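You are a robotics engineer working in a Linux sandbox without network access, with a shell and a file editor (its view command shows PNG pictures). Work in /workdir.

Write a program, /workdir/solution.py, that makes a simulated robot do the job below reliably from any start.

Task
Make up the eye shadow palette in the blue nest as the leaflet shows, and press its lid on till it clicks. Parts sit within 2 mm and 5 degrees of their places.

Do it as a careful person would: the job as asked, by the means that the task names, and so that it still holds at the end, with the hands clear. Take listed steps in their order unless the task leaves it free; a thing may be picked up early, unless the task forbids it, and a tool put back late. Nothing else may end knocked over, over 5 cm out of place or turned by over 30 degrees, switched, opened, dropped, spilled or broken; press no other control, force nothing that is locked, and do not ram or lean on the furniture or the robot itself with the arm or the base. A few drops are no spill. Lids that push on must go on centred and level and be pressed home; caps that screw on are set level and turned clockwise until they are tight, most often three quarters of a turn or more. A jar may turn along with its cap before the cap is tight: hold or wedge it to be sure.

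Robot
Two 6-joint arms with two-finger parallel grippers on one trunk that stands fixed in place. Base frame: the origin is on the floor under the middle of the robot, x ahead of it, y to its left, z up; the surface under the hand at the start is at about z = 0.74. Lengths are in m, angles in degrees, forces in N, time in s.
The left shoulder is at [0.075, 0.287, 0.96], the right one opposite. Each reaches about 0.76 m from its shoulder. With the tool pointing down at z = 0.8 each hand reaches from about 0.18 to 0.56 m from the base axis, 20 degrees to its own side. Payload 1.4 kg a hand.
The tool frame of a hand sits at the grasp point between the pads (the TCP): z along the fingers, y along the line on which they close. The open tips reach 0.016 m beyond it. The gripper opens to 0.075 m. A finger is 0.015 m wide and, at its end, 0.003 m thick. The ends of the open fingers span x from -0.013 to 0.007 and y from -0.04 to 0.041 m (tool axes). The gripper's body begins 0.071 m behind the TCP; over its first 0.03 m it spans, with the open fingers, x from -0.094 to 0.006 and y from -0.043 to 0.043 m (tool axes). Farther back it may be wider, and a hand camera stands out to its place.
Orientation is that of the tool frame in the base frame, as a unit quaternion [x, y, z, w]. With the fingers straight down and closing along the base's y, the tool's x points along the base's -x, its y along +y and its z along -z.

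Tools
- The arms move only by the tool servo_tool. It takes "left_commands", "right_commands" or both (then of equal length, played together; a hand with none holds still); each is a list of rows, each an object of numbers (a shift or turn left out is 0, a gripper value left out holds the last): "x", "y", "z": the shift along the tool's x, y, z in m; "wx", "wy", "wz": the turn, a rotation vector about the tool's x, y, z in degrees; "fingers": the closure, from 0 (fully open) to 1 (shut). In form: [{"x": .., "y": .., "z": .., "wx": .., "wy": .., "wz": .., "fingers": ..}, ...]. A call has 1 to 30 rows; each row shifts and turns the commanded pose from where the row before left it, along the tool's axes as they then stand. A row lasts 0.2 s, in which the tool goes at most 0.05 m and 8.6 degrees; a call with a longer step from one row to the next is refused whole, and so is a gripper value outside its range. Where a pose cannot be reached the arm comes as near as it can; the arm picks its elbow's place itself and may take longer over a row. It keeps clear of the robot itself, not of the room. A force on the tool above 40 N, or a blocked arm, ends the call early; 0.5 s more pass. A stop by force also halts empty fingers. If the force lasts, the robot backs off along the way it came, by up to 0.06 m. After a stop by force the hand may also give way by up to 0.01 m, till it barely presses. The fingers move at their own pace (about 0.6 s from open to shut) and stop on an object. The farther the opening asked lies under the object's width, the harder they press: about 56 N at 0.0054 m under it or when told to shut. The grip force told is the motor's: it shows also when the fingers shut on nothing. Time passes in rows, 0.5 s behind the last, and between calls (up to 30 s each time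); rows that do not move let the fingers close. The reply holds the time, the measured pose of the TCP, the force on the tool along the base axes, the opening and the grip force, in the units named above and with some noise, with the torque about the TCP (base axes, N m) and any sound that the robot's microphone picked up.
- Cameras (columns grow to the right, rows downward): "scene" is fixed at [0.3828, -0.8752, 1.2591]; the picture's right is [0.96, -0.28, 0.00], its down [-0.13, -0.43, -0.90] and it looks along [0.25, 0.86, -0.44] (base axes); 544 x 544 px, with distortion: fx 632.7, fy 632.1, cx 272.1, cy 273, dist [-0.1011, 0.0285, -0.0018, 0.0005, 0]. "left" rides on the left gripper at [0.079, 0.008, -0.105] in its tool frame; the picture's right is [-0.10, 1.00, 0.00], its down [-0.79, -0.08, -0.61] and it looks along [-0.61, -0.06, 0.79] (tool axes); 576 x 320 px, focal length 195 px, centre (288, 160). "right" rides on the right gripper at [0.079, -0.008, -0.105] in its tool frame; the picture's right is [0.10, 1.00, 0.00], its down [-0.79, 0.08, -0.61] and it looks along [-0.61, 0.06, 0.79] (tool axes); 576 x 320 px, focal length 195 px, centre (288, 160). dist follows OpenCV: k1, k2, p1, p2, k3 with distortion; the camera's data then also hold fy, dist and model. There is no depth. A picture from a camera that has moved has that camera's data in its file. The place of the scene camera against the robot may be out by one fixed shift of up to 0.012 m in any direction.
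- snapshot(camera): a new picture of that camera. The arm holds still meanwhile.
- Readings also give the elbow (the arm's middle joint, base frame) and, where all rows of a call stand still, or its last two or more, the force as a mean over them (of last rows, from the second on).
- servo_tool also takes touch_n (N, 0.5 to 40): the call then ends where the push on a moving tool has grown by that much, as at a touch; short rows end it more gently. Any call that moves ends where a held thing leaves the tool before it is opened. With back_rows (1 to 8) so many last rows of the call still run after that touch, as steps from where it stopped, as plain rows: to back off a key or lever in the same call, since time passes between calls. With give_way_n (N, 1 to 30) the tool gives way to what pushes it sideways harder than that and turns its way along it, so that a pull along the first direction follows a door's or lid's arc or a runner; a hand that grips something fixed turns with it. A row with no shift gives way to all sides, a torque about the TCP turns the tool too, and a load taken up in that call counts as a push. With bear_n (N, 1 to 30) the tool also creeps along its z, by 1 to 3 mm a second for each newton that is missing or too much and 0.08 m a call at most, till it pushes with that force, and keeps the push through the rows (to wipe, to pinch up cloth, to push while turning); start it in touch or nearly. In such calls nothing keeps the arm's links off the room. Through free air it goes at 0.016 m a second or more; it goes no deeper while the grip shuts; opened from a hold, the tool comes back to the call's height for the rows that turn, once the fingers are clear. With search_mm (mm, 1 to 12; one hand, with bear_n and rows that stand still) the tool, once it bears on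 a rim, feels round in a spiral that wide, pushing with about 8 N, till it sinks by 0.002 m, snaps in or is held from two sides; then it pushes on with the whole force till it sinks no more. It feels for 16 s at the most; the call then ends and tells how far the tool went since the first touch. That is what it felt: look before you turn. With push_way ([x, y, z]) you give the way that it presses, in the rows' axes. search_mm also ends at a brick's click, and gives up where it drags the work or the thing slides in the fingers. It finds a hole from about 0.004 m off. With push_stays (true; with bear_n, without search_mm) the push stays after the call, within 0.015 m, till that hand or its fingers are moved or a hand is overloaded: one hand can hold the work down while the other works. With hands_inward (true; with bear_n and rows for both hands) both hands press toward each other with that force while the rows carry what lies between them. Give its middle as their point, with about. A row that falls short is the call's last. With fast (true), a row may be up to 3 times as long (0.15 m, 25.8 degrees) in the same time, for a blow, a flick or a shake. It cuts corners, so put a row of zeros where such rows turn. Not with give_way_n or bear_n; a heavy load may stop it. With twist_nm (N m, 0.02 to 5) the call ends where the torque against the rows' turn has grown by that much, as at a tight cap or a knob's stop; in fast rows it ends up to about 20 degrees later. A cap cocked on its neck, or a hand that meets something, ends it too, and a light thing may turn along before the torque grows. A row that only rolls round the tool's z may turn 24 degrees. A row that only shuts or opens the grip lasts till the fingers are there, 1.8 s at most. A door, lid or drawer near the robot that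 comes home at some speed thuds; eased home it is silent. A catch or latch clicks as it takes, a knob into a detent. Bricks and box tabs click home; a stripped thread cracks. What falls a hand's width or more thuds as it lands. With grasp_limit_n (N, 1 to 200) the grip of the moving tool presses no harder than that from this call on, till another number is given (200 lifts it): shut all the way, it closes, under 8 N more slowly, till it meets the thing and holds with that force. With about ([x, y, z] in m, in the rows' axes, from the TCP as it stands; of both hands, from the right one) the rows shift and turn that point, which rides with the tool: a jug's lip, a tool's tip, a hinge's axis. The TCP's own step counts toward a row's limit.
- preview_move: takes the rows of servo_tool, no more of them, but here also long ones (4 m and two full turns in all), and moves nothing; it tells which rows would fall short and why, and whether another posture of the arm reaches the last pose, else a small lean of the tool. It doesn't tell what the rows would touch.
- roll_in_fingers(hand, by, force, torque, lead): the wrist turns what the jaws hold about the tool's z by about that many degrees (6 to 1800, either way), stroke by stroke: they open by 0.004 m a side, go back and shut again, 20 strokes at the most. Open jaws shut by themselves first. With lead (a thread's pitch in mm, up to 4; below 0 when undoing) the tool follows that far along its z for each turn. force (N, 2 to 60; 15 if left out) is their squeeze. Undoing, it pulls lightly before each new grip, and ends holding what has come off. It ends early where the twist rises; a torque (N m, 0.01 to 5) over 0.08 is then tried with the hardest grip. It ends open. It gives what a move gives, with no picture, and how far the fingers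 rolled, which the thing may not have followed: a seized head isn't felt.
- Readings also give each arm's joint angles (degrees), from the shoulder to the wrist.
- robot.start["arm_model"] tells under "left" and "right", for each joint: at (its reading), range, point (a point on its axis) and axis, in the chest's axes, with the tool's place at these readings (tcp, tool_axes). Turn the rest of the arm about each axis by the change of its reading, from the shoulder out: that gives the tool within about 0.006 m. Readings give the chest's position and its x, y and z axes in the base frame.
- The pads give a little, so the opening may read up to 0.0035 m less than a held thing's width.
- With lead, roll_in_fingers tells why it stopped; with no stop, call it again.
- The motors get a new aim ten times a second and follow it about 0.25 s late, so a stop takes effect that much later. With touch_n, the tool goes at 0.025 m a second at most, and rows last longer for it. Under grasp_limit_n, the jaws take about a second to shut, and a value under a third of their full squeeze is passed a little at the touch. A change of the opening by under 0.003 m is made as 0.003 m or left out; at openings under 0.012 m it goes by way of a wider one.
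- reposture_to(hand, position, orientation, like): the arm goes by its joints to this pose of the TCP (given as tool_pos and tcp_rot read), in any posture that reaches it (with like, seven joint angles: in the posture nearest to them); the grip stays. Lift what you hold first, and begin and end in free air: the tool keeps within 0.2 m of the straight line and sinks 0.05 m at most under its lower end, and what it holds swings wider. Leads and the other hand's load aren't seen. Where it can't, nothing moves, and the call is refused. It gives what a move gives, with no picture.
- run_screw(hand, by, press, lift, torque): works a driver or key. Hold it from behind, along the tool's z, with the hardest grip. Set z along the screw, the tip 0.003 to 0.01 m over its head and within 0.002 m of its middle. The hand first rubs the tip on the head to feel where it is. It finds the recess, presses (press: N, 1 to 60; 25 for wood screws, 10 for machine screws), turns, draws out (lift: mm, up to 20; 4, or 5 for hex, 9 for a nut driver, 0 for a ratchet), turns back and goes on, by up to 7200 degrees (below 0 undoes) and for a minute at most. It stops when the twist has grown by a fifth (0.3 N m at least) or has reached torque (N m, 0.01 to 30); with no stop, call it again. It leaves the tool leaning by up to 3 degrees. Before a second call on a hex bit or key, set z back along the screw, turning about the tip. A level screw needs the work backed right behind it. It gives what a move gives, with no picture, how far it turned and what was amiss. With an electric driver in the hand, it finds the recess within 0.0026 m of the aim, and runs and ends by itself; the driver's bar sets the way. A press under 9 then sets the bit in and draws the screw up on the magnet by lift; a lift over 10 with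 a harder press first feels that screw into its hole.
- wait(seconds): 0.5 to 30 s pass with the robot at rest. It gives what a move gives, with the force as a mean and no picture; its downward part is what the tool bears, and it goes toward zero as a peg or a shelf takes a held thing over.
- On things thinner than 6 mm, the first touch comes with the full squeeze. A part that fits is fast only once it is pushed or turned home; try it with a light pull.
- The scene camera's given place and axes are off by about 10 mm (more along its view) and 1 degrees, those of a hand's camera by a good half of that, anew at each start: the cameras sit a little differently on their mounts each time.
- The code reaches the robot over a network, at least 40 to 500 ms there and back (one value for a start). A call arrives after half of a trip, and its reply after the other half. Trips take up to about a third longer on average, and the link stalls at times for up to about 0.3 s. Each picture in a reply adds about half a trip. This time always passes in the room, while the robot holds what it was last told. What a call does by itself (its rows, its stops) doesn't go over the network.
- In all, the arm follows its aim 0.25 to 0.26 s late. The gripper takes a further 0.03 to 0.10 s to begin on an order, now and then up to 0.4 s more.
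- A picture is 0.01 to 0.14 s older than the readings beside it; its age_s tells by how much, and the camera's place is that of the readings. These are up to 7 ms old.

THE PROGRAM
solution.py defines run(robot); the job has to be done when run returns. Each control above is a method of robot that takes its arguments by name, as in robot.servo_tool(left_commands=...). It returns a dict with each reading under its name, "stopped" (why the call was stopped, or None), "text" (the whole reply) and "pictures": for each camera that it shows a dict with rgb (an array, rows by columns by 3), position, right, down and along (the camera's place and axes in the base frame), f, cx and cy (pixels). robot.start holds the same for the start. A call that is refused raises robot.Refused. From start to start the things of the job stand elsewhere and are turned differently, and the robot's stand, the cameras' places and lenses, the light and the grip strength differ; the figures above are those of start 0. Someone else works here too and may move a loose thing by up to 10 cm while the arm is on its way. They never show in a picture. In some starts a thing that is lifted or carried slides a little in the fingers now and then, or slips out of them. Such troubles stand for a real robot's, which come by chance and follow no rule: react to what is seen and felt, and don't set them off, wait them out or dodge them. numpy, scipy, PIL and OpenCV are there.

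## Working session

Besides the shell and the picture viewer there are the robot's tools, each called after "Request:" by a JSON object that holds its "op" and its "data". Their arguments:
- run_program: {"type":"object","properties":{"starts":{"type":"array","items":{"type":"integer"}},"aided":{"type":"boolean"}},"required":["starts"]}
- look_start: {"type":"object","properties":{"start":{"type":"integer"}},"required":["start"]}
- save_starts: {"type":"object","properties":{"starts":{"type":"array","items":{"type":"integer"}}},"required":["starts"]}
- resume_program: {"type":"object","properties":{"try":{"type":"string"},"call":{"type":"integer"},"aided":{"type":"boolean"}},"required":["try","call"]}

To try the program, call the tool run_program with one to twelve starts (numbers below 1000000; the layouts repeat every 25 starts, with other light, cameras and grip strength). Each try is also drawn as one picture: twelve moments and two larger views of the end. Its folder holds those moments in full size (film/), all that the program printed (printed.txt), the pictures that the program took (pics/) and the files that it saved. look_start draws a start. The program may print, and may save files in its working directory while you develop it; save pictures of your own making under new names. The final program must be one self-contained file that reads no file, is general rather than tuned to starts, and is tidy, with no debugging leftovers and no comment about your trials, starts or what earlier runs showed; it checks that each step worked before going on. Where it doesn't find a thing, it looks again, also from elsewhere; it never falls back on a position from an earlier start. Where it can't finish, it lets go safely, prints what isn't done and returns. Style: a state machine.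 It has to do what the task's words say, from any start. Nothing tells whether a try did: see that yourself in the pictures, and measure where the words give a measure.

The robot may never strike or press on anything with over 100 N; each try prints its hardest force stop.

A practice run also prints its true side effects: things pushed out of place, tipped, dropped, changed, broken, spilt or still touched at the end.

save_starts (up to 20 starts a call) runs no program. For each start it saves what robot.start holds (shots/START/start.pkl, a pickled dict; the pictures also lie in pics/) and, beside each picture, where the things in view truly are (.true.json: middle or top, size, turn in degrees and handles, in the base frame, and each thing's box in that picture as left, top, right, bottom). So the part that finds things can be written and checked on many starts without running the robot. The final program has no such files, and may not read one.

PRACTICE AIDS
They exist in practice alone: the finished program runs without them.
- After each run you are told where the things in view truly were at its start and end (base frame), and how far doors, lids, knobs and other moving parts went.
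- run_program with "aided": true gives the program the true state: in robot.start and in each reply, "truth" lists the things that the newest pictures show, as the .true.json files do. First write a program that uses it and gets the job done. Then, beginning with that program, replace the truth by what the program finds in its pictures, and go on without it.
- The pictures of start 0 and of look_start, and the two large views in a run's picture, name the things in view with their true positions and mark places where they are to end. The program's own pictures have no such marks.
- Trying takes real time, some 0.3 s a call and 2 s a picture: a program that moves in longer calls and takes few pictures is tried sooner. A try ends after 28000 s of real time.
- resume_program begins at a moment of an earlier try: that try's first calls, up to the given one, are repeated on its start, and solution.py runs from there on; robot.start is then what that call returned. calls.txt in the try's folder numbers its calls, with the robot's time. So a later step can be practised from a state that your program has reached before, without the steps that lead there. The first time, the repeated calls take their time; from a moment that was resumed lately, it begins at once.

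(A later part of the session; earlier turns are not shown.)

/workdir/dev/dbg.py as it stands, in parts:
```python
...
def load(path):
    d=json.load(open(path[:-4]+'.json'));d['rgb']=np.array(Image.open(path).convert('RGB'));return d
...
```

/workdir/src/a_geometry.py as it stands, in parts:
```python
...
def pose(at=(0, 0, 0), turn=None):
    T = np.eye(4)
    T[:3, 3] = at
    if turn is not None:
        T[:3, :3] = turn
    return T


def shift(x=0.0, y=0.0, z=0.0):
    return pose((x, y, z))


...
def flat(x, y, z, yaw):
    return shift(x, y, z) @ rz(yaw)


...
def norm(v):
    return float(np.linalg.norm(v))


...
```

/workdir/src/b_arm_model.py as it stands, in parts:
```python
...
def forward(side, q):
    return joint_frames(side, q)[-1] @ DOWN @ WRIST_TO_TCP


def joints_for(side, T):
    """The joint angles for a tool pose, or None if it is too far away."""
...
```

```bash
cd /workdir/dev && cat > p1.py <<'E'
from dbg import *
run=sys.argv[1]
Ls=[(f,h,L) for f in sorted(glob.glob(f'/workdir/runs/{run}_*/log.pkl')) for h,L in pickle.load(open(f,'rb')).items()]
st={}
for f,h,L in Ls:
    for i,e in enumerate(L):
        tag=e['tag'] if e['tag']!='fine' else 'fine'+('1' if L[i-1]['tag']!='fine' else '2')
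        st.setdefault(tag,[]).append(np.r_[e['R'][:3,3]-e['T'][:3,3],gap(e['T'],e['R'])[3:],e['q']-e['g']])
for t,v in sorted(st.items()): print(t,len(v),np.sqrt(np.mean(np.square(v),0)))
for f,h,L in Ls:
    # over/undershoot on same-way and reversal
    for name,sel in(('same',1),('rev',-1)):
        o=[]
        for j in range(6):
            x=[(e['q'][j]-e['g'][j])*e['way'][j] for e in L if e['tag'][:3] in('fin','nea','in1','in3','in6') and e['way'][j]*e['w0'][j]==sel]
            o.append(f'{np.mean(x):5.2f}+-{np.std(x):.2f}')
        print(f[-15:-8],h[0],name,*o)
    print('snap',np.array([gap(e['R'],e['snap']) for e in L if 'snap' in e]).round(2).tolist())
f,h,L=Ls[1]
for e in L[:13]: print(e['tag'].ljust(5),(e['g']-e['q0']).round(2),(e['q']-e['q0']).round(2),(e['c']-e['q']).round(2))
E
python p1.py 009
```

```text
far 40 [2.15 1.44 2.71 0.33 0.38 0.26 0.22 0.38 0.62 0.52 0.28 0.3 ]
fine1 36 [2.91 1.3  2.33 0.47 0.36 0.25 0.16 0.36 0.7  0.54 0.22 0.27]
fine2 36 [3.22 2.06 2.85 0.64 0.44 0.23 0.17 0.34 0.75 0.7  0.22 0.26]
in1 12 [2.05 1.55 2.5  0.33 0.39 0.36 0.17 0.21 0.36 0.37 0.23 0.32]
in3 12 [2.89 2.14 2.81 0.54 0.39 0.26 0.18 0.2  0.71 0.54 0.22 0.21]
in6 12 [3.03 1.32 2.98 0.41 0.37 0.36 0.17 0.28 0.55 0.33 0.26 0.3 ]
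mid1 12 [2.33 1.91 2.11 0.31 0.42 0.31 0.23 0.45 0.89 0.58 0.3  0.32]
mid3 12 [2.8  1.03 2.35 0.3  0.33 0.29 0.14 0.39 0.83 0.43 0.25 0.22]
mid6 12 [1.53 1.53 2.62 0.17 0.23 0.29 0.21 0.28 0.54 0.53 0.16 0.22]
near1 12 [2.58 1.08 1.67 0.29 0.28 0.28 0.17 0.26 0.65 0.34 0.18 0.3 ]
near3 12 [2.53 0.89 2.12 0.34 0.29 0.29 0.12 0.3  0.6  0.31 0.16 0.25]
near6 12 [2.97 1.27 2.37 0.38 0.29 0.23 0.23 0.26 0.58 0.28 0.2  0.23]
_start1 l same  0.14+-0.09  0.20+-0.22  0.13+-0.38  0.15+-0.32  0.12+-0.11  0.15+-0.16
_start1 l rev  0.14+-0.10  0.33+-0.23  0.71+-0.26  0.57+-0.34  0.17+-0.14  0.22+-0.16
snap [[1.35, 0.16, 0.46, 0.02, 0.21, -0.04], [-1.22, 0.43, -0.27, -0.18, -0.07, -0.06]]
_start1 r same  0.11+-0.11  0.16+-0.16  0.20+-0.32  0.05+-0.36  0.09+-0.11  0.12+-0.14
_start1 r rev  0.14+-0.10  0.30+-0.22  0.63+-0.28  0.58+-0.27  0.19+-0.14  0.23+-0.16
snap [[1.27, 0.57, 0.99, -0.04, -0.01, -0.01], [1.03, -0.77, 1.05, 0.01, 0.15, -0.03]]
_start2 l same  0.04+-0.10  0.12+-0.21  0.17+-0.40  0.14+-0.34  0.04+-0.18  0.27+-0.22
_start2 l rev  0.14+-0.13  0.15+-0.21  0.74+-0.38  0.65+-0.31  0.18+-0.16  0.25+-0.21
snap [[-1.26, -0.67, -0.37, -0.13, -0.04, -0.19], [0.53, -0.59, -0.78, 0.01, -0.02, -0.08]]
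_start2 r same  0.17+-0.11  0.14+-0.21  0.31+-0.37  0.10+-0.42  0.09+-0.10  0.06+-0.08
_start2 r rev  0.14+-0.10  0.24+-0.27  0.59+-0.37  0.35+-0.25  0.18+-0.16  0.16+-0.19
snap [[-1.13, -0.15, 0.64, 0.1, -0.01, 0.03], [0.21, -0.37, 0.41, -0.09, 0.01, -0.05]]
far   [  67.69   14.53   16.88  -29.87  -14.74 -127.46] [  67.81   14.66   17.2   -30.19  -14.93 -127.32] [ 0.06  0.32  0.12 -0.13 -0.13 -0.4 ]
mid1  [-0.12  1.62  1.81 -3.56  0.19 -0.14] [-0.45  1.77  1.62 -3.26  0.56 -0.17] [ 0.04  0.17  0.31 -0.43  0.14 -0.37]
near1 [ 0.3   0.62  0.64 -1.5  -0.25 -0.19] [ 0.59  0.44  1.12 -1.96 -0.51 -0.33] [ 0.12  0.35 -0.16  0.03 -0.25 -0.22]
fine  [-0.28  0.18 -0.48  0.46  0.25  0.15] [-0.38  0.11 -0.84  0.75  0.46  0.28] [-0.14  0.41 -0.7   0.64  0.18  0.17]
fine  [ 0.1   0.07  0.36 -0.29 -0.21 -0.13] [ 0.35  0.32  0.25 -0.18 -0.42 -0.3 ] [-0.03  0.16  0.32 -0.38 -0.25 -0.18]
in1   [-0.25  0.41  0.74 -1.4   0.21  0.17] [-0.34  0.53  0.92 -1.41  0.46  0.24] [-0.31  0.04  0.13 -0.36  0.14  0.27]
far   [-37.73   2.    -9.47   6.65  14.62  19.93] [-37.88   1.57  -9.86   6.86  14.5   20.17] [-0.15  0.47 -0.37  0.32  0.26  0.03]
mid3  [ 0.15  2.11  2.43 -3.93  0.12 -0.24] [ 0.32  2.04  3.23 -4.6   0.02 -0.41] [ 0.04  0.53 -0.27  0.1   0.36 -0.31]
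near3 [-0.2   0.88 -0.48 -0.41 -0.03  0.07] [-0.29  0.96 -1.15 -0.07 -0.03  0.05] [-0.24  0.44 -0.49 -0.25 -0.28  0.22]
fine  [ 0.08 -0.09  0.68 -0.34  0.    0.02] [-0.02 -0.5   1.5  -0.81  0.13  0.26] [ 0.23 -0.04 -0.42  0.22 -0.4  -0.01]
fine  [ 0.11  0.42 -0.83  0.46 -0.12 -0.24] [ 0.35  0.94 -1.73  1.14 -0.32 -0.52] [-0.02  0.34 -0.41  0.44 -0.21 -0.26]
in3   [-0.25  0.11  1.49 -1.9   0.2   0.28] [-0.43  0.16  1.93 -2.25  0.44  0.59] [-0.19  0.3   0.05 -0.11  0.18 -0.05]
far   [  6.98  -4.51  -1.44   5.76  -0.12 152.11] [  7.19  -4.69  -2.01   6.22  -0.48 151.96] [-0.03 -0.42 -0.28  0.32 -0.1   0.1 ]
```

```bash
cd /workdir && cat > solution.py <<'E'
import sys; sys.path.insert(0,'/workdir/dev')
from dbg import *
class A:
    def __init__(s,r,h):
        s.r=r;s.side=h;s.take(r.start);s.c=s.q.copy()
    def take(s,o):
        s.o=o;s.T=pose(np.array(o[s.side+'_tool_pos'])*1e3,Rotation.from_quat(o[s.side+'_tcp_rot']).as_matrix());s.q=joints_for(s.side,s.T)
    def go(s,c1,n0=1,still=0):
        d=c1-s.c;n=max(n0,int(np.ceil(np.abs(d).max()/3)))
        P=[forward(s.side,s.c+d*i/n) for i in range(n+1)]
        rows=[dict(zip(('x','y','z','wx','wy','wz'),map(float,gap(a,b)*[.001,.001,.001,1,1,1]))) for a,b in zip(P,P[1:])]+[{}]*still
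        for i in range(0,len(rows),30): s.take(s.r.servo_tool(**{s.side+'_commands':rows[i:i+30]}))
        s.c=c1
    def show(s,t): print(t.ljust(8),s.o['time_s'],s.c-s.q,s.T[:3,3]-forward(s.side,s.c)[:3,3],s.o[s.side+'_force'])
def run(robot):
    h='right';a=A(robot,h);T=flat(450,-200,830,20)@DOWN;c=joints_for(h,T)
    def watch(t,mode):
        a.show(t)
        for k in(.5,.5,2,5):
            a.take(robot.wait(seconds=k) if mode else robot.servo_tool(right_commands=[{}]*int(k*2)));a.show('  ')
    a.go(c);watch('far',1)
    a.go(c+1.5,2);watch('+1.5',1)
    a.go(c,2);watch('-1.5',0)
    a.go(c+1.5,12);watch('+1.5slow',1)
    for k in range(1,9):
        a.go(c+1.5-.2*k,1,2);a.show('-.2')
    for k in range(1,9):
        a.go(c-.1+.2*k,1,2);a.show('+.2')
E
```

```text
(no output)
```

Request:
{"op": "run_program", "data": {"starts": [2], "aided": true}}

```text
start 2: the program ran to its end; ended at 64 s after 36 calls; force stops 0; side effects: none; picture: runs/010_start2/film.png
truly, at the start (base frame, m): palette nest middle [0.397, 0.038, 0.748], turned -102.0 degrees; palette case middle [0.46, 0.411, 0.757], turned -109.0 degrees; palette insert middle [0.544, 0.382, 0.757], turned -109.0 degrees; eye shadow pan middle [0.61, -0.244, 0.756], turned -89.0 degrees; eye shadow pan middle [0.611, -0.312, 0.756], turned -89.0 degrees; eye shadow pan middle [0.613, -0.38, 0.756], turned -89.0 degrees; eye shadow pan middle [0.53, -0.245, 0.756], turned -89.0 degrees; eye shadow pan middle [0.531, -0.313, 0.756], turned -89.0 degrees; eye shadow pan middle [0.533, -0.381, 0.756], turned -89.0 degrees; shadow applicator middle [0.446, -0.315, 0.756], turned -89.0 degrees; palette lid middle [0.627, 0.353, 0.757], turned -109.0 degrees; yellow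 t-shirt middle [0.31, -0.686, 0.775], its own corners (two of the hem, then the upper outer ends) [[0.305, -0.767, 0.742], [0.287, -0.691, 0.741], [0.408, -0.67, 0.741], [0.237, -0.747, 0.743]], the middle of its top edge [0.362, -0.594, 0.742], 17% lying open; second palette tray middle [0.526, -0.313, 0.746], turned -89.0 degrees; first palette tray middle [0.544, 0.382, 0.75], turned -109.0 degrees
truly, at the end (base frame, m): palette nest middle [0.397, 0.038, 0.748], turned -102.0 degrees; palette case middle [0.46, 0.411, 0.757], turned -109.0 degrees; palette insert middle [0.544, 0.382, 0.757], turned -109.0 degrees; eye shadow pan middle [0.61, -0.244, 0.756], turned -89.0 degrees; eye shadow pan middle [0.611, -0.312, 0.756], turned -89.0 degrees; eye shadow pan middle [0.613, -0.38, 0.756], turned -89.0 degrees; eye shadow pan middle [0.53, -0.245, 0.756], turned -89.0 degrees; eye shadow pan middle [0.531, -0.313, 0.756], turned -89.0 degrees; eye shadow pan middle [0.533, -0.381, 0.756], turned -89.0 degrees; shadow applicator middle [0.446, -0.315, 0.756], turned -89.0 degrees; palette lid middle [0.627, 0.353, 0.757], turned -109.0 degrees; second palette tray middle [0.526, -0.313, 0.746], turned -89.0 degrees; first palette tray middle [0.544, 0.382, 0.75], turned -109.0 degrees; palette leaflet middle [0.801, -0.417, 0.873], turned -87.0 degrees
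 0.45  0.42] [3.04 0.38 1.61] [0.5, -0.1, 0.8]
         19.9 [-0.08  0.05  0.45  0.07  0.45  0.42] [2.94 0.38 1.61] [0.0, 1.4, -0.6]
         25.5 [-0.08  0.07  0.35  0.14  0.45  0.43] [2.74 0.38 1.41] [-0.6, -0.1, -0.1]
-1.5     26.5 [-0.09 -1.29  0.56 -0.64 -0.12 -0.08] [-2.7  0.2 -6.2] [-0.3, 0.7, -0.5]
         27.2 [-0.1  -1.21  0.55 -0.48 -0.21 -0.07] [-2.   0.8 -5.8] [0.8, 0.1, 0.2]
         28.0 [-0.11 -1.23  0.6  -0.5  -0.21 -0.06] [-1.9  0.9 -5.8] [0.3, -0.2, 0.3]
         29.4 [-0.11 -1.23  0.61 -0.52 -0.21 -0.06] [-1.9  0.9 -5.7] [-0.1, -0.3, -1.0]
         32.0 [-0.11 -1.14  0.52 -0.4  -0.2  -0.06] [-1.7  0.9 -5.5] [0.0, 0.4, -0.4]
+1.5slow 35.0 [ 0.18 -0.02  0.19  0.06  0.32  0.27] [ 1.74 -1.52  0.41] [0.3, -0.2, 0.4]
         36.0 [0.19 0.02 0.09 0.12 0.32 0.26] [ 1.54 -1.62  0.31] [0.9, 0.1, 0.1]
         37.1 [0.17 0.03 0.09 0.12 0.33 0.16] [ 1.54 -1.62  0.31] [0.2, -0.3, 0.1]
         39.7 [0.17 0.04 0.04 0.15 0.33 0.17] [ 1.44 -1.62  0.21] [-0.5, 0.1, 0.8]
         45.2 [ 0.16 -0.06  0.19 -0.01  0.32  0.18] [ 1.34 -1.52  0.21] [0.5, 0.3, 1.2]
-.2      46.4 [ 0.1  -0.23  0.04 -0.06  0.02  0.06] [-0.39 -0.81 -1.27] [-0.1, -0.3, -0.1]
-.2      47.6 [-0.04 -0.4   0.1  -0.1  -0.03  0.17] [-0.92  0.23 -2.18] [-0.7, -0.4, 0.2]
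-.2      48.8 [-0.05 -0.54  0.07 -0.07 -0.3  -0.1 ] [-1.44  0.79 -3.22] [1.7, 1.2, -0.6]
-.2      50.0 [-0.01 -0.61  0.17 -0.14 -0.22 -0.06] [-1.25  0.37 -3.29] [1.5, 0.3, -0.6]
-.2      51.1 [-0.1  -0.12 -0.28  0.14 -0.34 -0.12] [-1.65  1.16 -1.88] [-0.7, -0.4, 0.1]
-.2      52.3 [-0.08 -0.35 -0.16  0.08 -0.27 -0.19] [-1.64  0.78 -2.91] [0.3, 0.2, 0.1]
-.2      53.5 [-0.03 -0.43 -0.04  0.11 -0.3  -0.28] [-0.92  0.62 -3.06] [0.5, 0.2, -0.7]
-.2      54.8 [-0.1  -0.5  -0.32  0.18 -0.24 -0.14] [-2.38  0.68 -4.54] [0.5, 0.9, 0.6]
+.2      55.9 [ 0.03 -0.1  -0.36  0.32 -0.17 -0.  ] [-0.92  0.02 -2.16] [0.1, 0.6, -0.4]
+.2      57.1 [ 0.05 -0.08 -0.17  0.25  0.11  0.04] [ 0.06 -0.62 -1.31] [0.4, -0.1, -0.4]
+.2      58.3 [ 0.05 -0.01 -0.15  0.18  0.26  0.21] [ 0.15 -0.94 -0.68] [-0.1, -0.6, 0.0]
+.2      59.5 [ 0.06  0.33 -0.82  0.67  0.3   0.36] [-0.75 -1.23 -1.09] [-0.8, 0.3, 0.2]
+.2      60.7 [ 0.12  0.41 -0.62  0.78  0.25  0.22] [ 1.06 -1.11 -0.02] [-0.8, 0.1, 0.1]
+.2      61.9 [0.09 0.03 0.11 0.13 0.26 0.3 ] [ 1.48 -0.77  0.42] [-0.6, -0.4, 0.2]
+.2      63.1 [ 0.15  0.18  0.04  0.32  0.21 -0.09] [ 2.41 -1.11  0.93] [0.5, 0.4, 0.3]
+.2      64.2 [ 0.31  0.31 -0.17  0.33  0.13 -0.09] [ 1.84 -2.12  1.11] [0.2, -0.5, 0.6]
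```

```bash
cd /workdir && cat runs/010_start2/printed.txt
```

```text
far      4.0 [-0.38 -0.26  0.54 -0.64  0.2   0.34] [-0.9  2.2  0.6] [-1.5, -0.3, 0.4]
         5.0 [-0.29 -0.19  0.48 -0.53  0.09  0.25] [-0.5  1.9  0.8] [0.1, -0.6, 0.1]
         6.1 [-0.29 -0.19  0.48 -0.53  0.09  0.25] [-0.5  1.9  0.8] [-0.4, -0.1, -0.2]
         8.7 [-0.3  -0.22  0.53 -0.55  0.09  0.26] [-0.4  2.   0.8] [-0.9, 0.4, 0.8]
         14.2 [-0.3  -0.3   0.65 -0.59  0.09  0.27] [-0.1  2.1  0.7] [-0.4, -0.5, -0.2]
+1.5     15.2 [-0.04  0.05  0.5   0.14  0.35  0.5 ] [3.44 0.68 1.71] [2.1, 0.5, 0.6]
         16.3 [-0.06  0.02  0.53  0.02  0.45  0.4 ] [3.14 0.28 1.71] [0.1, -0.6, 0.0]
         17.4 [-0.07  0.02  0.49  0.05  0.45  0.42] [3.04 0.38 1.61] [0.5, -0.1, 0.8]
         19.9 [-0.08  0.05  0.45  0.07  0.45  0.42] [2.94 0.38 1.61] [0.0, 1.4, -0.6]
         25.5 [-0.08  0.07  0.35  0.14  0.45  0.43] [2.74 0.38 1.41] [-0.6, -0.1, -0.1]
-1.5     26.5 [-0.09 -1.29  0.56 -0.64 -0.12 -0.08] [-2.7  0.2 -6.2] [-0.3, 0.7, -0.5]
         27.2 [-0.1  -1.21  0.55 -0.48 -0.21 -0.07] [-2.   0.8 -5.8] [0.8, 0.1, 0.2]
         28.0 [-0.11 -1.23  0.6  -0.5  -0.21 -0.06] [-1.9  0.9 -5.8] [0.3, -0.2, 0.3]
         29.4 [-0.11 -1.23  0.61 -0.52 -0.21 -0.06] [-1.9  0.9 -5.7] [-0.1, -0.3, -1.0]
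         32.0 [-0.11 -1.14  0.52 -0.4  -0.2  -0.06] [-1.7  0.9 -5.5] [0.0, 0.4, -0.4]
+1.5slow 35.0 [ 0.18 -0.02  0.19  0.06  0.32  0.27] [ 1.74 -1.52  0.41] [0.3, -0.2, 0.4]
         36.0 [0.19 0.02 0.09 0.12 0.32 0.26] [ 1.54 -1.62  0.31] [0.9, 0.1, 0.1]
         37.1 [0.17 0.03 0.09 0.12 0.33 0.16] [ 1.54 -1.62  0.31] [0.2, -0.3, 0.1]
         39.7 [0.17 0.04 0.04 0.15 0.33 0.17] [ 1.44 -1.62  0.21] [-0.5, 0.1, 0.8]
         45.2 [ 0.16 -0.06  0.19 -0.01  0.32  0.18] [ 1.34 -1.52  0.21] [0.5, 0.3, 1.2]
-.2      46.4 [ 0.1  -0.23  0.04 -0.06  0.02  0.06] [-0.39 -0.81 -1.27] [-0.1, -0.3, -0.1]
-.2      47.6 [-0.04 -0.4   0.1  -0.1  -0.03  0.17] [-0.92  0.23 -2.18] [-0.7, -0.4, 0.2]
-.2      48.8 [-0.05 -0.54  0.07 -0.07 -0.3  -0.1 ] [-1.44  0.79 -3.22] [1.7, 1.2, -0.6]
-.2      50.0 [-0.01 -0.61  0.17 -0.14 -0.22 -0.06] [-1.25  0.37 -3.29] [1.5, 0.3, -0.6]
-.2      51.1 [-0.1  -0.12 -0.28  0.14 -0.34 -0.12] [-1.65  1.16 -1.88] [-0.7, -0.4, 0.1]
-.2      52.3 [-0.08 -0.35 -0.16  0.08 -0.27 -0.19] [-1.64  0.78 -2.91] [0.3, 0.2, 0.1]
-.2      53.5 [-0.03 -0.43 -0.04  0.11 -0.3  -0.28] [-0.92  0.62 -3.06] [0.5, 0.2, -0.7]
-.2      54.8 [-0.1  -0.5  -0.32  0.18 -0.24 -0.14] [-2.38  0.68 -4.54] [0.5, 0.9, 0.6]
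+.2      55.9 [ 0.03 -0.1  -0.36  0.32 -0.17 -0.  ] [-0.92  0.02 -2.16] [0.1, 0.6, -0.4]
+.2      57.1 [ 0.05 -0.08 -0.17  0.25  0.11  0.04] [ 0.06 -0.62 -1.31] [0.4, -0.1, -0.4]
+.2      58.3 [ 0.05 -0.01 -0.15  0.18  0.26  0.21] [ 0.15 -0.94 -0.68] [-0.1, -0.6, 0.0]
+.2      59.5 [ 0.06  0.33 -0.82  0.67  0.3   0.36] [-0.75 -1.23 -1.09] [-0.8, 0.3, 0.2]
+.2      60.7 [ 0.12  0.41 -0.62  0.78  0.25  0.22] [ 1.06 -1.11 -0.02] [-0.8, 0.1, 0.1]
+.2      61.9 [0.09 0.03 0.11 0.13 0.26 0.3 ] [ 1.48 -0.77  0.42] [-0.6, -0.4, 0.2]
+.2      63.1 [ 0.15  0.18  0.04  0.32  0.21 -0.09] [ 2.41 -1.11  0.93] [0.5, 0.4, 0.3]
+.2      64.2 [ 0.31  0.31 -0.17  0.33  0.13 -0.09] [ 1.84 -2.12  1.11] [0.2, -0.5, 0.6]
```

```bash
cd /workdir && cat > solution.py <<'E'
import sys; sys.path.insert(0,'/workdir/dev')
from dbg import *
DEAD=np.array([.17,.4,.22,.22,.27,.22])
class A:
    def __init__(s,r,h):
        s.r=r;s.side=h;s.take(r.start);s.c=s.q.copy();s.way=np.zeros(6);s.log=[]
    def take(s,o):
        s.o=o;s.T=pose(np.array(o[s.side+'_tool_pos'])*1e3,Rotation.from_quat(o[s.side+'_tcp_rot']).as_matrix());s.q=joints_for(s.side,s.T)
    def go(s,T,tag,still=2,k=1.,gain=1.,prev=None,thr=.02):
        g=joints_for(s.side,T);d=g-s.q
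        if prev is not None:
            g0=joints_for(s.side,prev);d=g-g0+gain*(g0-s.q)
        way=np.where(abs(d)>thr,np.sign(d),s.way)
        c0=s.c+k*DEAD*(way-s.way);c1=c0+d
        n=max(1,int(np.ceil(max(np.abs(d).max()/5,norm(gap(s.T,T)[:3])/25))))
        P=[forward(s.side,c) for c in [s.c]+[c0+d*i/n for i in range(0 if n>1 else 1,n+1)]]
        rows=[dict(zip(('x','y','z','wx','wy','wz'),map(float,gap(a,b)*[.001,.001,.001,1,1,1]))) for a,b in zip(P,P[1:])]+[{}]*still
        q0=s.q;w0=s.way;c00=s.c
        for i in range(0,len(rows),30): s.take(s.r.servo_tool(**{s.side+'_commands':rows[i:i+30]}))
        s.c=c1;s.way=way
        s.log.append(dict(tag=tag,q0=q0,g=g,q=s.q,c=c1,c0=c00,way=way,w0=w0,T=T,R=s.T,j=s.o[s.side+'_joint angles'],F=s.o[s.side+'_force']))
def run(robot):
    rng=np.random.default_rng(int(robot.start['left_tool_pos'][0]*1e4));out={}
    for h,s in(('left',1),('right',-1)):
        a=A(robot,h)
        for k in range(12):
            while 1:
                T=flat(rng.uniform(330,560),s*rng.uniform(60,380),830,rng.uniform(-120,120))@DOWN@ry(-rng.choice([0,0,15,28]));q=joints_for(h,T)
                if q is not None and (q>JOINT_LOW+8).all() and (q<JOINT_HIGH-8).all() and q[2]>32 and joints_for(h,shift(z=30)@T) is not None: break
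            a.go(shift(z=30)@T,'far')
            a.go(shift(z=15)@T,'mid')
            gain,kk,thr=[(1,.8,.02),(.6,.8,.06),(1,0,.02),(.6,.4,.02)][k%4];prev=shift(z=15)@T
            for i in range(1,9):
                U=shift(z=15-1.5*i)@T;a.go(U,'ABCD'[k%4]+('1' if i<3 else '2'),k=kk,gain=gain,prev=prev,thr=thr);prev=U
        out[h]=a.log
        a.go(flat(280,s*350,900,0)@DOWN,'far')
    pickle.dump(out,open('log.pkl','wb'))
E
cat > dev/p2.py <<'E'
from dbg import *
run=sys.argv[1]
Ls=[(f,h,L) for f in sorted(glob.glob(f'/workdir/runs/{run}_*/log.pkl')) for h,L in pickle.load(open(f,'rb')).items()]
st={}
for f,h,L in Ls:
    for i,e in enumerate(L):
        st.setdefault(e['tag'],[]).append(np.r_[(rz(-e['g'][0])[:3,:3]@(e['R'][:3,3]-e['T'][:3,3])),gap(e['T'],e['R'])[3:],e['q']-e['g']])
for t,v in sorted(st.items()): print(t,len(v),np.sqrt(np.mean(np.square(v),0)))
E
```

```text
(no output)
```

Request:
{"op": "run_program", "data": {"starts": [2,3], "aided": true}}

```text
start 2: the program ran to its end; ended at 364 s after 245 calls; force stops 0; side effects: none; picture: runs/011_start2/film.png
truly, at the start (base frame, m): palette nest middle [0.397, 0.038, 0.748], turned -102.0 degrees; palette case middle [0.46, 0.411, 0.757], turned -109.0 degrees; palette insert middle [0.544, 0.382, 0.757], turned -109.0 degrees; eye shadow pan middle [0.61, -0.244, 0.756], turned -89.0 degrees; eye shadow pan middle [0.611, -0.312, 0.756], turned -89.0 degrees; eye shadow pan middle [0.613, -0.38, 0.756], turned -89.0 degrees; eye shadow pan middle [0.53, -0.245, 0.756], turned -89.0 degrees; eye shadow pan middle [0.531, -0.313, 0.756], turned -89.0 degrees; eye shadow pan middle [0.533, -0.381, 0.756], turned -89.0 degrees; shadow applicator middle [0.446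, -0.315, 0.756], turned -89.0 degrees; palette lid middle [0.627, 0.353, 0.757], turned -109.0 degrees; yellow t-shirt middle [0.31, -0.686, 0.775], its own corners (two of the hem, then the upper outer ends) [[0.305, -0.767, 0.742], [0.287, -0.691, 0.741], [0.408, -0.67, 0.741], [0.237, -0.747, 0.743]], the middle of its top edge [0.362, -0.594, 0.742], 17% lying open; second palette tray middle [0.526, -0.313, 0.746], turned -89.0 degrees; first palette tray middle [0.544, 0.382, 0.75], turned -109.0 degrees
truly, at the end (base frame, m): palette nest middle [0.397, 0.038, 0.748], turned -102.0 degrees; palette case middle [0.46, 0.411, 0.757], turned -109.0 degrees; palette insert middle [0.544, 0.382, 0.757], turned -109.0 degrees; eye shadow pan middle [0.61, -0.244, 0.756], turned -89.0 degrees; eye shadow pan middle [0.611, -0.312, 0.756], turned -89.0 degrees; eye shadow pan middle [0.613, -0.38, 0.756], turned -89.0 degrees; eye shadow pan middle [0.53, -0.245, 0.756], turned -89.0 degrees; eye shadow pan middle [0.531, -0.313, 0.756], turned -89.0 degrees; eye shadow pan middle [0.533, -0.381, 0.756], turned -89.0 degrees; shadow applicator middle [0.446, -0.315, 0.756], turned -89.0 degrees; palette lid middle [0.627, 0.353, 0.757], turned -109.0 degrees; second palette tray middle [0.526, -0.313, 0.746], turned -89.0 degrees; first palette tray middle [0.544, 0.382, 0.75], turned -109.0 degrees; yellow t-shirt middle [0.31, -0.686, 0.775], its own corners (two of the hem, then the upper outer ends) [[0.305, -0.767, 0.742], [0.287, -0.691, 0.741], [0.408, -0.67, 0.741], [0.237, -0.747, 0.743]], the middle of its top edge [0.362, -0.594, 0.742], 17% lying open; gift box middle [0.19, 0.74, 0.885], turned 0.0 degrees

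start 3: the program ran to its end; ended at 373 s after 245 calls; force stops 0; side effects: none; picture: runs/011_start3/film.png
truly, at the start (base frame, m): palette nest middle [0.439, -0.026, 0.748], turned 49.0 degrees; palette case middle [0.413, 0.27, 0.757], turned -70.0 degrees; palette insert middle [0.496, 0.3, 0.757], turned -70.0 degrees; eye shadow pan middle [0.619, -0.268, 0.756], turned -93.0 degrees; eye shadow pan middle [0.616, -0.336, 0.756], turned -93.0 degrees; eye shadow pan middle [0.613, -0.403, 0.756], turned -93.0 degrees; eye shadow pan middle [0.54, -0.264, 0.756], turned -93.0 degrees; eye shadow pan middle [0.536, -0.332, 0.756], turned -93.0 degrees; eye shadow pan middle [0.533, -0.4, 0.756], turned -93.0 degrees; shadow applicator middle [0.451, -0.328, 0.756], turned -93.0 degrees; palette lid middle [0.579, 0.331, 0.757], turned -70.0 degrees; yellow t-shirt middle [0.31, -0.686, 0.775], its own corners (two of the hem, then the upper outer ends) [[0.305, -0.767, 0.742], [0.287, -0.691, 0.741], [0.408, -0.67, 0.741], [0.237, -0.747, 0.743]], the middle of its top edge [0.362, -0.594, 0.742], 17% lying open; first palette tray middle [0.496, 0.3, 0.75], turned -70.0 degrees; second palette tray middle [0.531, -0.332, 0.746], turned -93.0 degrees
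truly, at the end (base frame, m): palette nest middle [0.439, -0.026, 0.748], turned 49.0 degrees; palette case middle [0.413, 0.27, 0.757], turned -70.0 degrees; palette insert middle [0.496, 0.3, 0.757], turned -70.0 degrees; eye shadow pan middle [0.619, -0.268, 0.756], turned -93.0 degrees; eye shadow pan middle [0.616, -0.336, 0.756], turned -93.0 degrees; eye shadow pan middle [0.613, -0.403, 0.756], turned -93.0 degrees; eye shadow pan middle [0.54, -0.264, 0.756], turned -93.0 degrees; eye shadow pan middle [0.536, -0.332, 0.756], turned -93.0 degrees; eye shadow pan middle [0.533, -0.4, 0.756], turned -93.0 degrees; shadow applicator middle [0.451, -0.328, 0.756], turned -93.0 degrees; palette lid middle [0.579, 0.331, 0.757], turned -70.0 degrees; first palette tray middle [0.496, 0.3, 0.75], turned -70.0 degrees; second palette tray middle [0.531, -0.332, 0.746], turned -93.0 degrees; yellow t-shirt middle [0.31, -0.686, 0.775], its own corners (two of the hem, then the upper outer ends) [[0.305, -0.767, 0.742], [0.287, -0.691, 0.741], [0.408, -0.67, 0.741], [0.237, -0.747, 0.743]], the middle of its top edge [0.362, -0.594, 0.742], 17% lying open; gift box middle [0.19, 0.74, 0.885], turned 0.0 degrees
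```

```bash
cd /workdir/dev && python p2.py 011
```

```text
A1 24 [0.96 0.82 1.24 0.16 0.21 0.21 0.12 0.16 0.31 0.25 0.17 0.2 ]
A2 72 [1.3  0.8  1.5  0.2  0.22 0.21 0.1  0.24 0.63 0.39 0.16 0.2 ]
B1 24 [1.01 0.73 1.19 0.21 0.2  0.16 0.1  0.21 0.33 0.26 0.11 0.16]
B2 72 [0.66 0.52 0.99 0.15 0.16 0.16 0.09 0.15 0.26 0.24 0.14 0.15]
C1 24 [1.13 0.87 1.76 0.22 0.25 0.16 0.11 0.21 0.44 0.26 0.17 0.2 ]
C2 72 [0.84 0.42 1.29 0.17 0.19 0.13 0.07 0.19 0.36 0.3  0.09 0.11]
D1 24 [0.93 0.65 1.32 0.24 0.2  0.16 0.09 0.18 0.25 0.25 0.16 0.15]
D2 72 [0.6  0.5  0.91 0.14 0.11 0.13 0.1  0.14 0.24 0.24 0.11 0.13]
far 52 [1.63 1.57 1.88 0.36 0.3  0.27 0.22 0.44 0.87 0.54 0.29 0.32]
mid 48 [1.62 1.41 1.16 0.27 0.31 0.22 0.18 0.38 0.72 0.45 0.25 0.24]
```

```bash
cd /workdir/dev && cat > p3.py <<'E'
from dbg import *
Ls=[(f,h,L) for f in sorted(glob.glob(f'/workdir/runs/011_*/log.pkl')) for h,L in pickle.load(open(f,'rb')).items()]
f,h,L=Ls[1]
for e in L[20:40]:
    Z=rz(-e['g'][0])[:3,:3];C=forward(h,e['c']);C0=forward(h,e['c0']);R0=forward(h,e['q0'])
    print(e['tag'].ljust(3),'dcmd',Z@(C-C0)[:3,3],'dread',Z@(e['R']-R0)[:3,3],'dc',e['c']-e['c0'],'dq',e['q']-e['q0'])
# residual of steps where j2..j4 keep their way
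X=[]
for f,h,L in Ls:
    for a,e in zip(L,L[1:]):
        if e['tag'] in('C2','D2'):
            Z=rz(-e['g'][0])[:3,:3];r=lambda e:Z@((e['R']-forward(h,e['q0']))-(forward(h,e['c'])-forward(h,e['c0'])))[:3,3]
            X.append(np.r_[r(a),r(e)])
X=np.array(X);print(X.std(0),[np.corrcoef(X[:,k],X[:,k+3])[0,1].round(2) for k in range(3)])
E
python p3.py
```

```text
far dcmd [83.16 42.19 24.58] dread [84.69 40.17 27.6 ] dc [ 13.55  15.69 -30.76  16.1    0.57  43.04] dq [ 13.29  15.07 -30.74  15.94   0.38  42.71]
mid dcmd [ -1.4   -5.68 -17.22] dread [ -2.59  -3.88 -15.9 ] dc [-0.43  0.83  2.71 -3.58 -0.88  0.34] dq [-0.34  0.77  2.53 -3.   -0.38  0.68]
C1  dcmd [ 1.91  2.05 -1.1 ] dread [ 0.88  1.56 -2.1 ] dc [ 0.25  0.17 -0.09 -0.42  0.04 -0.34] dq [ 0.27  0.1   0.29 -0.63 -0.09 -0.04]
C1  dcmd [ 1.03  0.49 -0.51] dread [ 0.82  0.46 -0.3 ] dc [-0.02  0.18 -0.21 -0.07  0.13 -0.3 ] dq [ 0.05 -0.01  0.05 -0.28 -0.09 -0.5 ]
C2  dcmd [ 0.2   0.02 -1.71] dread [ 0.4  -0.02 -0.4 ] dc [-0.07  0.3  -0.09 -0.07  0.22  0.2 ] dq [-0.05  0.13 -0.13  0.01  0.11  0.05]
C2  dcmd [-0.21  0.05 -2.81] dread [ 0.39 -0.12 -2.2 ] dc [-0.02  0.28  0.2  -0.36  0.1   0.15] dq [-0.03  0.03  0.44 -0.69  0.03  0.03]
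C2  dcmd [-0.61  0.17 -2.1 ] dread [-0.2   0.01 -2.9 ] dc [ 0.01  0.37 -0.07  0.05  0.08  0.13] dq [-0.02  0.75 -0.48  0.32  0.05  0.02]
C2  dcmd [-0.39  0.16 -0.7 ] dread [-0.78  0.34 -1.5 ] dc [ 0.02 -0.26  0.57 -0.54  0.03  0.11] dq [ 0.07 -0.07  0.47 -0.41 -0.    0.16]
C2  dcmd [ 0.39 -0.18 -0.7 ] dread [ 0.49 -0.22 -0.2 ] dc [-0.04 -0.08  0.26 -0.41  0.03 -0.05] dq [-0.03  0.01  0.01 -0.13  0.01  0.04]
C2  dcmd [-0.1   0.04 -2.  ] dread [ 0.79 -0.24 -0.3 ] dc [-0.01  0.03  0.41 -0.55  0.01 -0.08] dq [ 0.   -0.04  0.1  -0.3  -0.09 -0.  ]
far dcmd [-67.77 -95.53  29.81] dread [-67.76 -94.03  25.6 ] dc [-20.1  -22.14  27.12  -5.65   0.1  -51.44] dq [-19.75 -21.47  27.15  -6.02   0.14 -51.24]
mid dcmd [ -2.99  -3.32 -19.37] dread [ -3.38  -2.62 -16.9 ] dc [-0.34  2.43  1.7  -2.85 -0.58 -0.2 ] dq [-0.36  1.62  2.13 -3.   -0.34 -0.41]
D1  dcmd [2.25 1.01 0.11] dread [-0.68 -0.52 -1.4 ] dc [ 0.01  0.16 -0.27 -0.23  0.4   0.3 ] dq [-0.12  0.32 -0.03  0.05  0.05  0.12]
D1  dcmd [ 1.55  1.53 -0.59] dread [ 2.66  0.2  -1.1 ] dc [ 0.22  0.07  0.02 -0.45  0.15  0.05] dq [ 0.02  0.22 -0.1  -0.59  0.04 -0.01]
D2  dcmd [-1.11  0.71 -1.4 ] dread [ 1.12  0.45 -0.3 ] dc [ 0.07  0.03  0.35 -0.3   0.12  0.06] dq [ 0.01  0.05 -0.01 -0.3   0.19  0.25]
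D2  dcmd [-0.59  0.54 -1.56] dread [-0.82  0.27 -1.2 ] dc [ 0.07  0.1   0.27 -0.31  0.01 -0.26] dq [ 0.05 -0.02  0.35 -0.32 -0.   -0.05]
D2  dcmd [-0.18  0.27 -1.74] dread [-0.02  0.41 -2.  ] dc [ 0.04  0.22  0.16 -0.31  0.01 -0.06] dq [ 0.03  0.12  0.35 -0.6   0.09  0.07]
D2  dcmd [-0.16 -0.6  -1.54] dread [-0.59  0.55 -2.5 ] dc [ 0.02  0.25  0.04 -0.14 -0.26 -0.1 ] dq [ 0.08  0.44  0.07 -0.16 -0.06 -0.44]
D2  dcmd [ 0.18 -1.12 -0.84] dread [ 0.3  -0.64 -0.3 ] dc [-0.17  0.09  0.09 -0.24 -0.01  0.34] dq [-0.1  -0.01  0.07 -0.17 -0.02  0.1 ]
D2  dcmd [-0.04  0.78 -1.56] dread [ 0.29  0.41 -0.2 ] dc [ 0.16  0.19  0.13 -0.33  0.    0.11] dq [ 0.11  0.11 -0.1  -0.    0.    0.25]
[0.85 0.47 1.23 0.82 0.44 1.23] [np.float64(-0.07), np.float64(0.08), np.float64(-0.13)]
```

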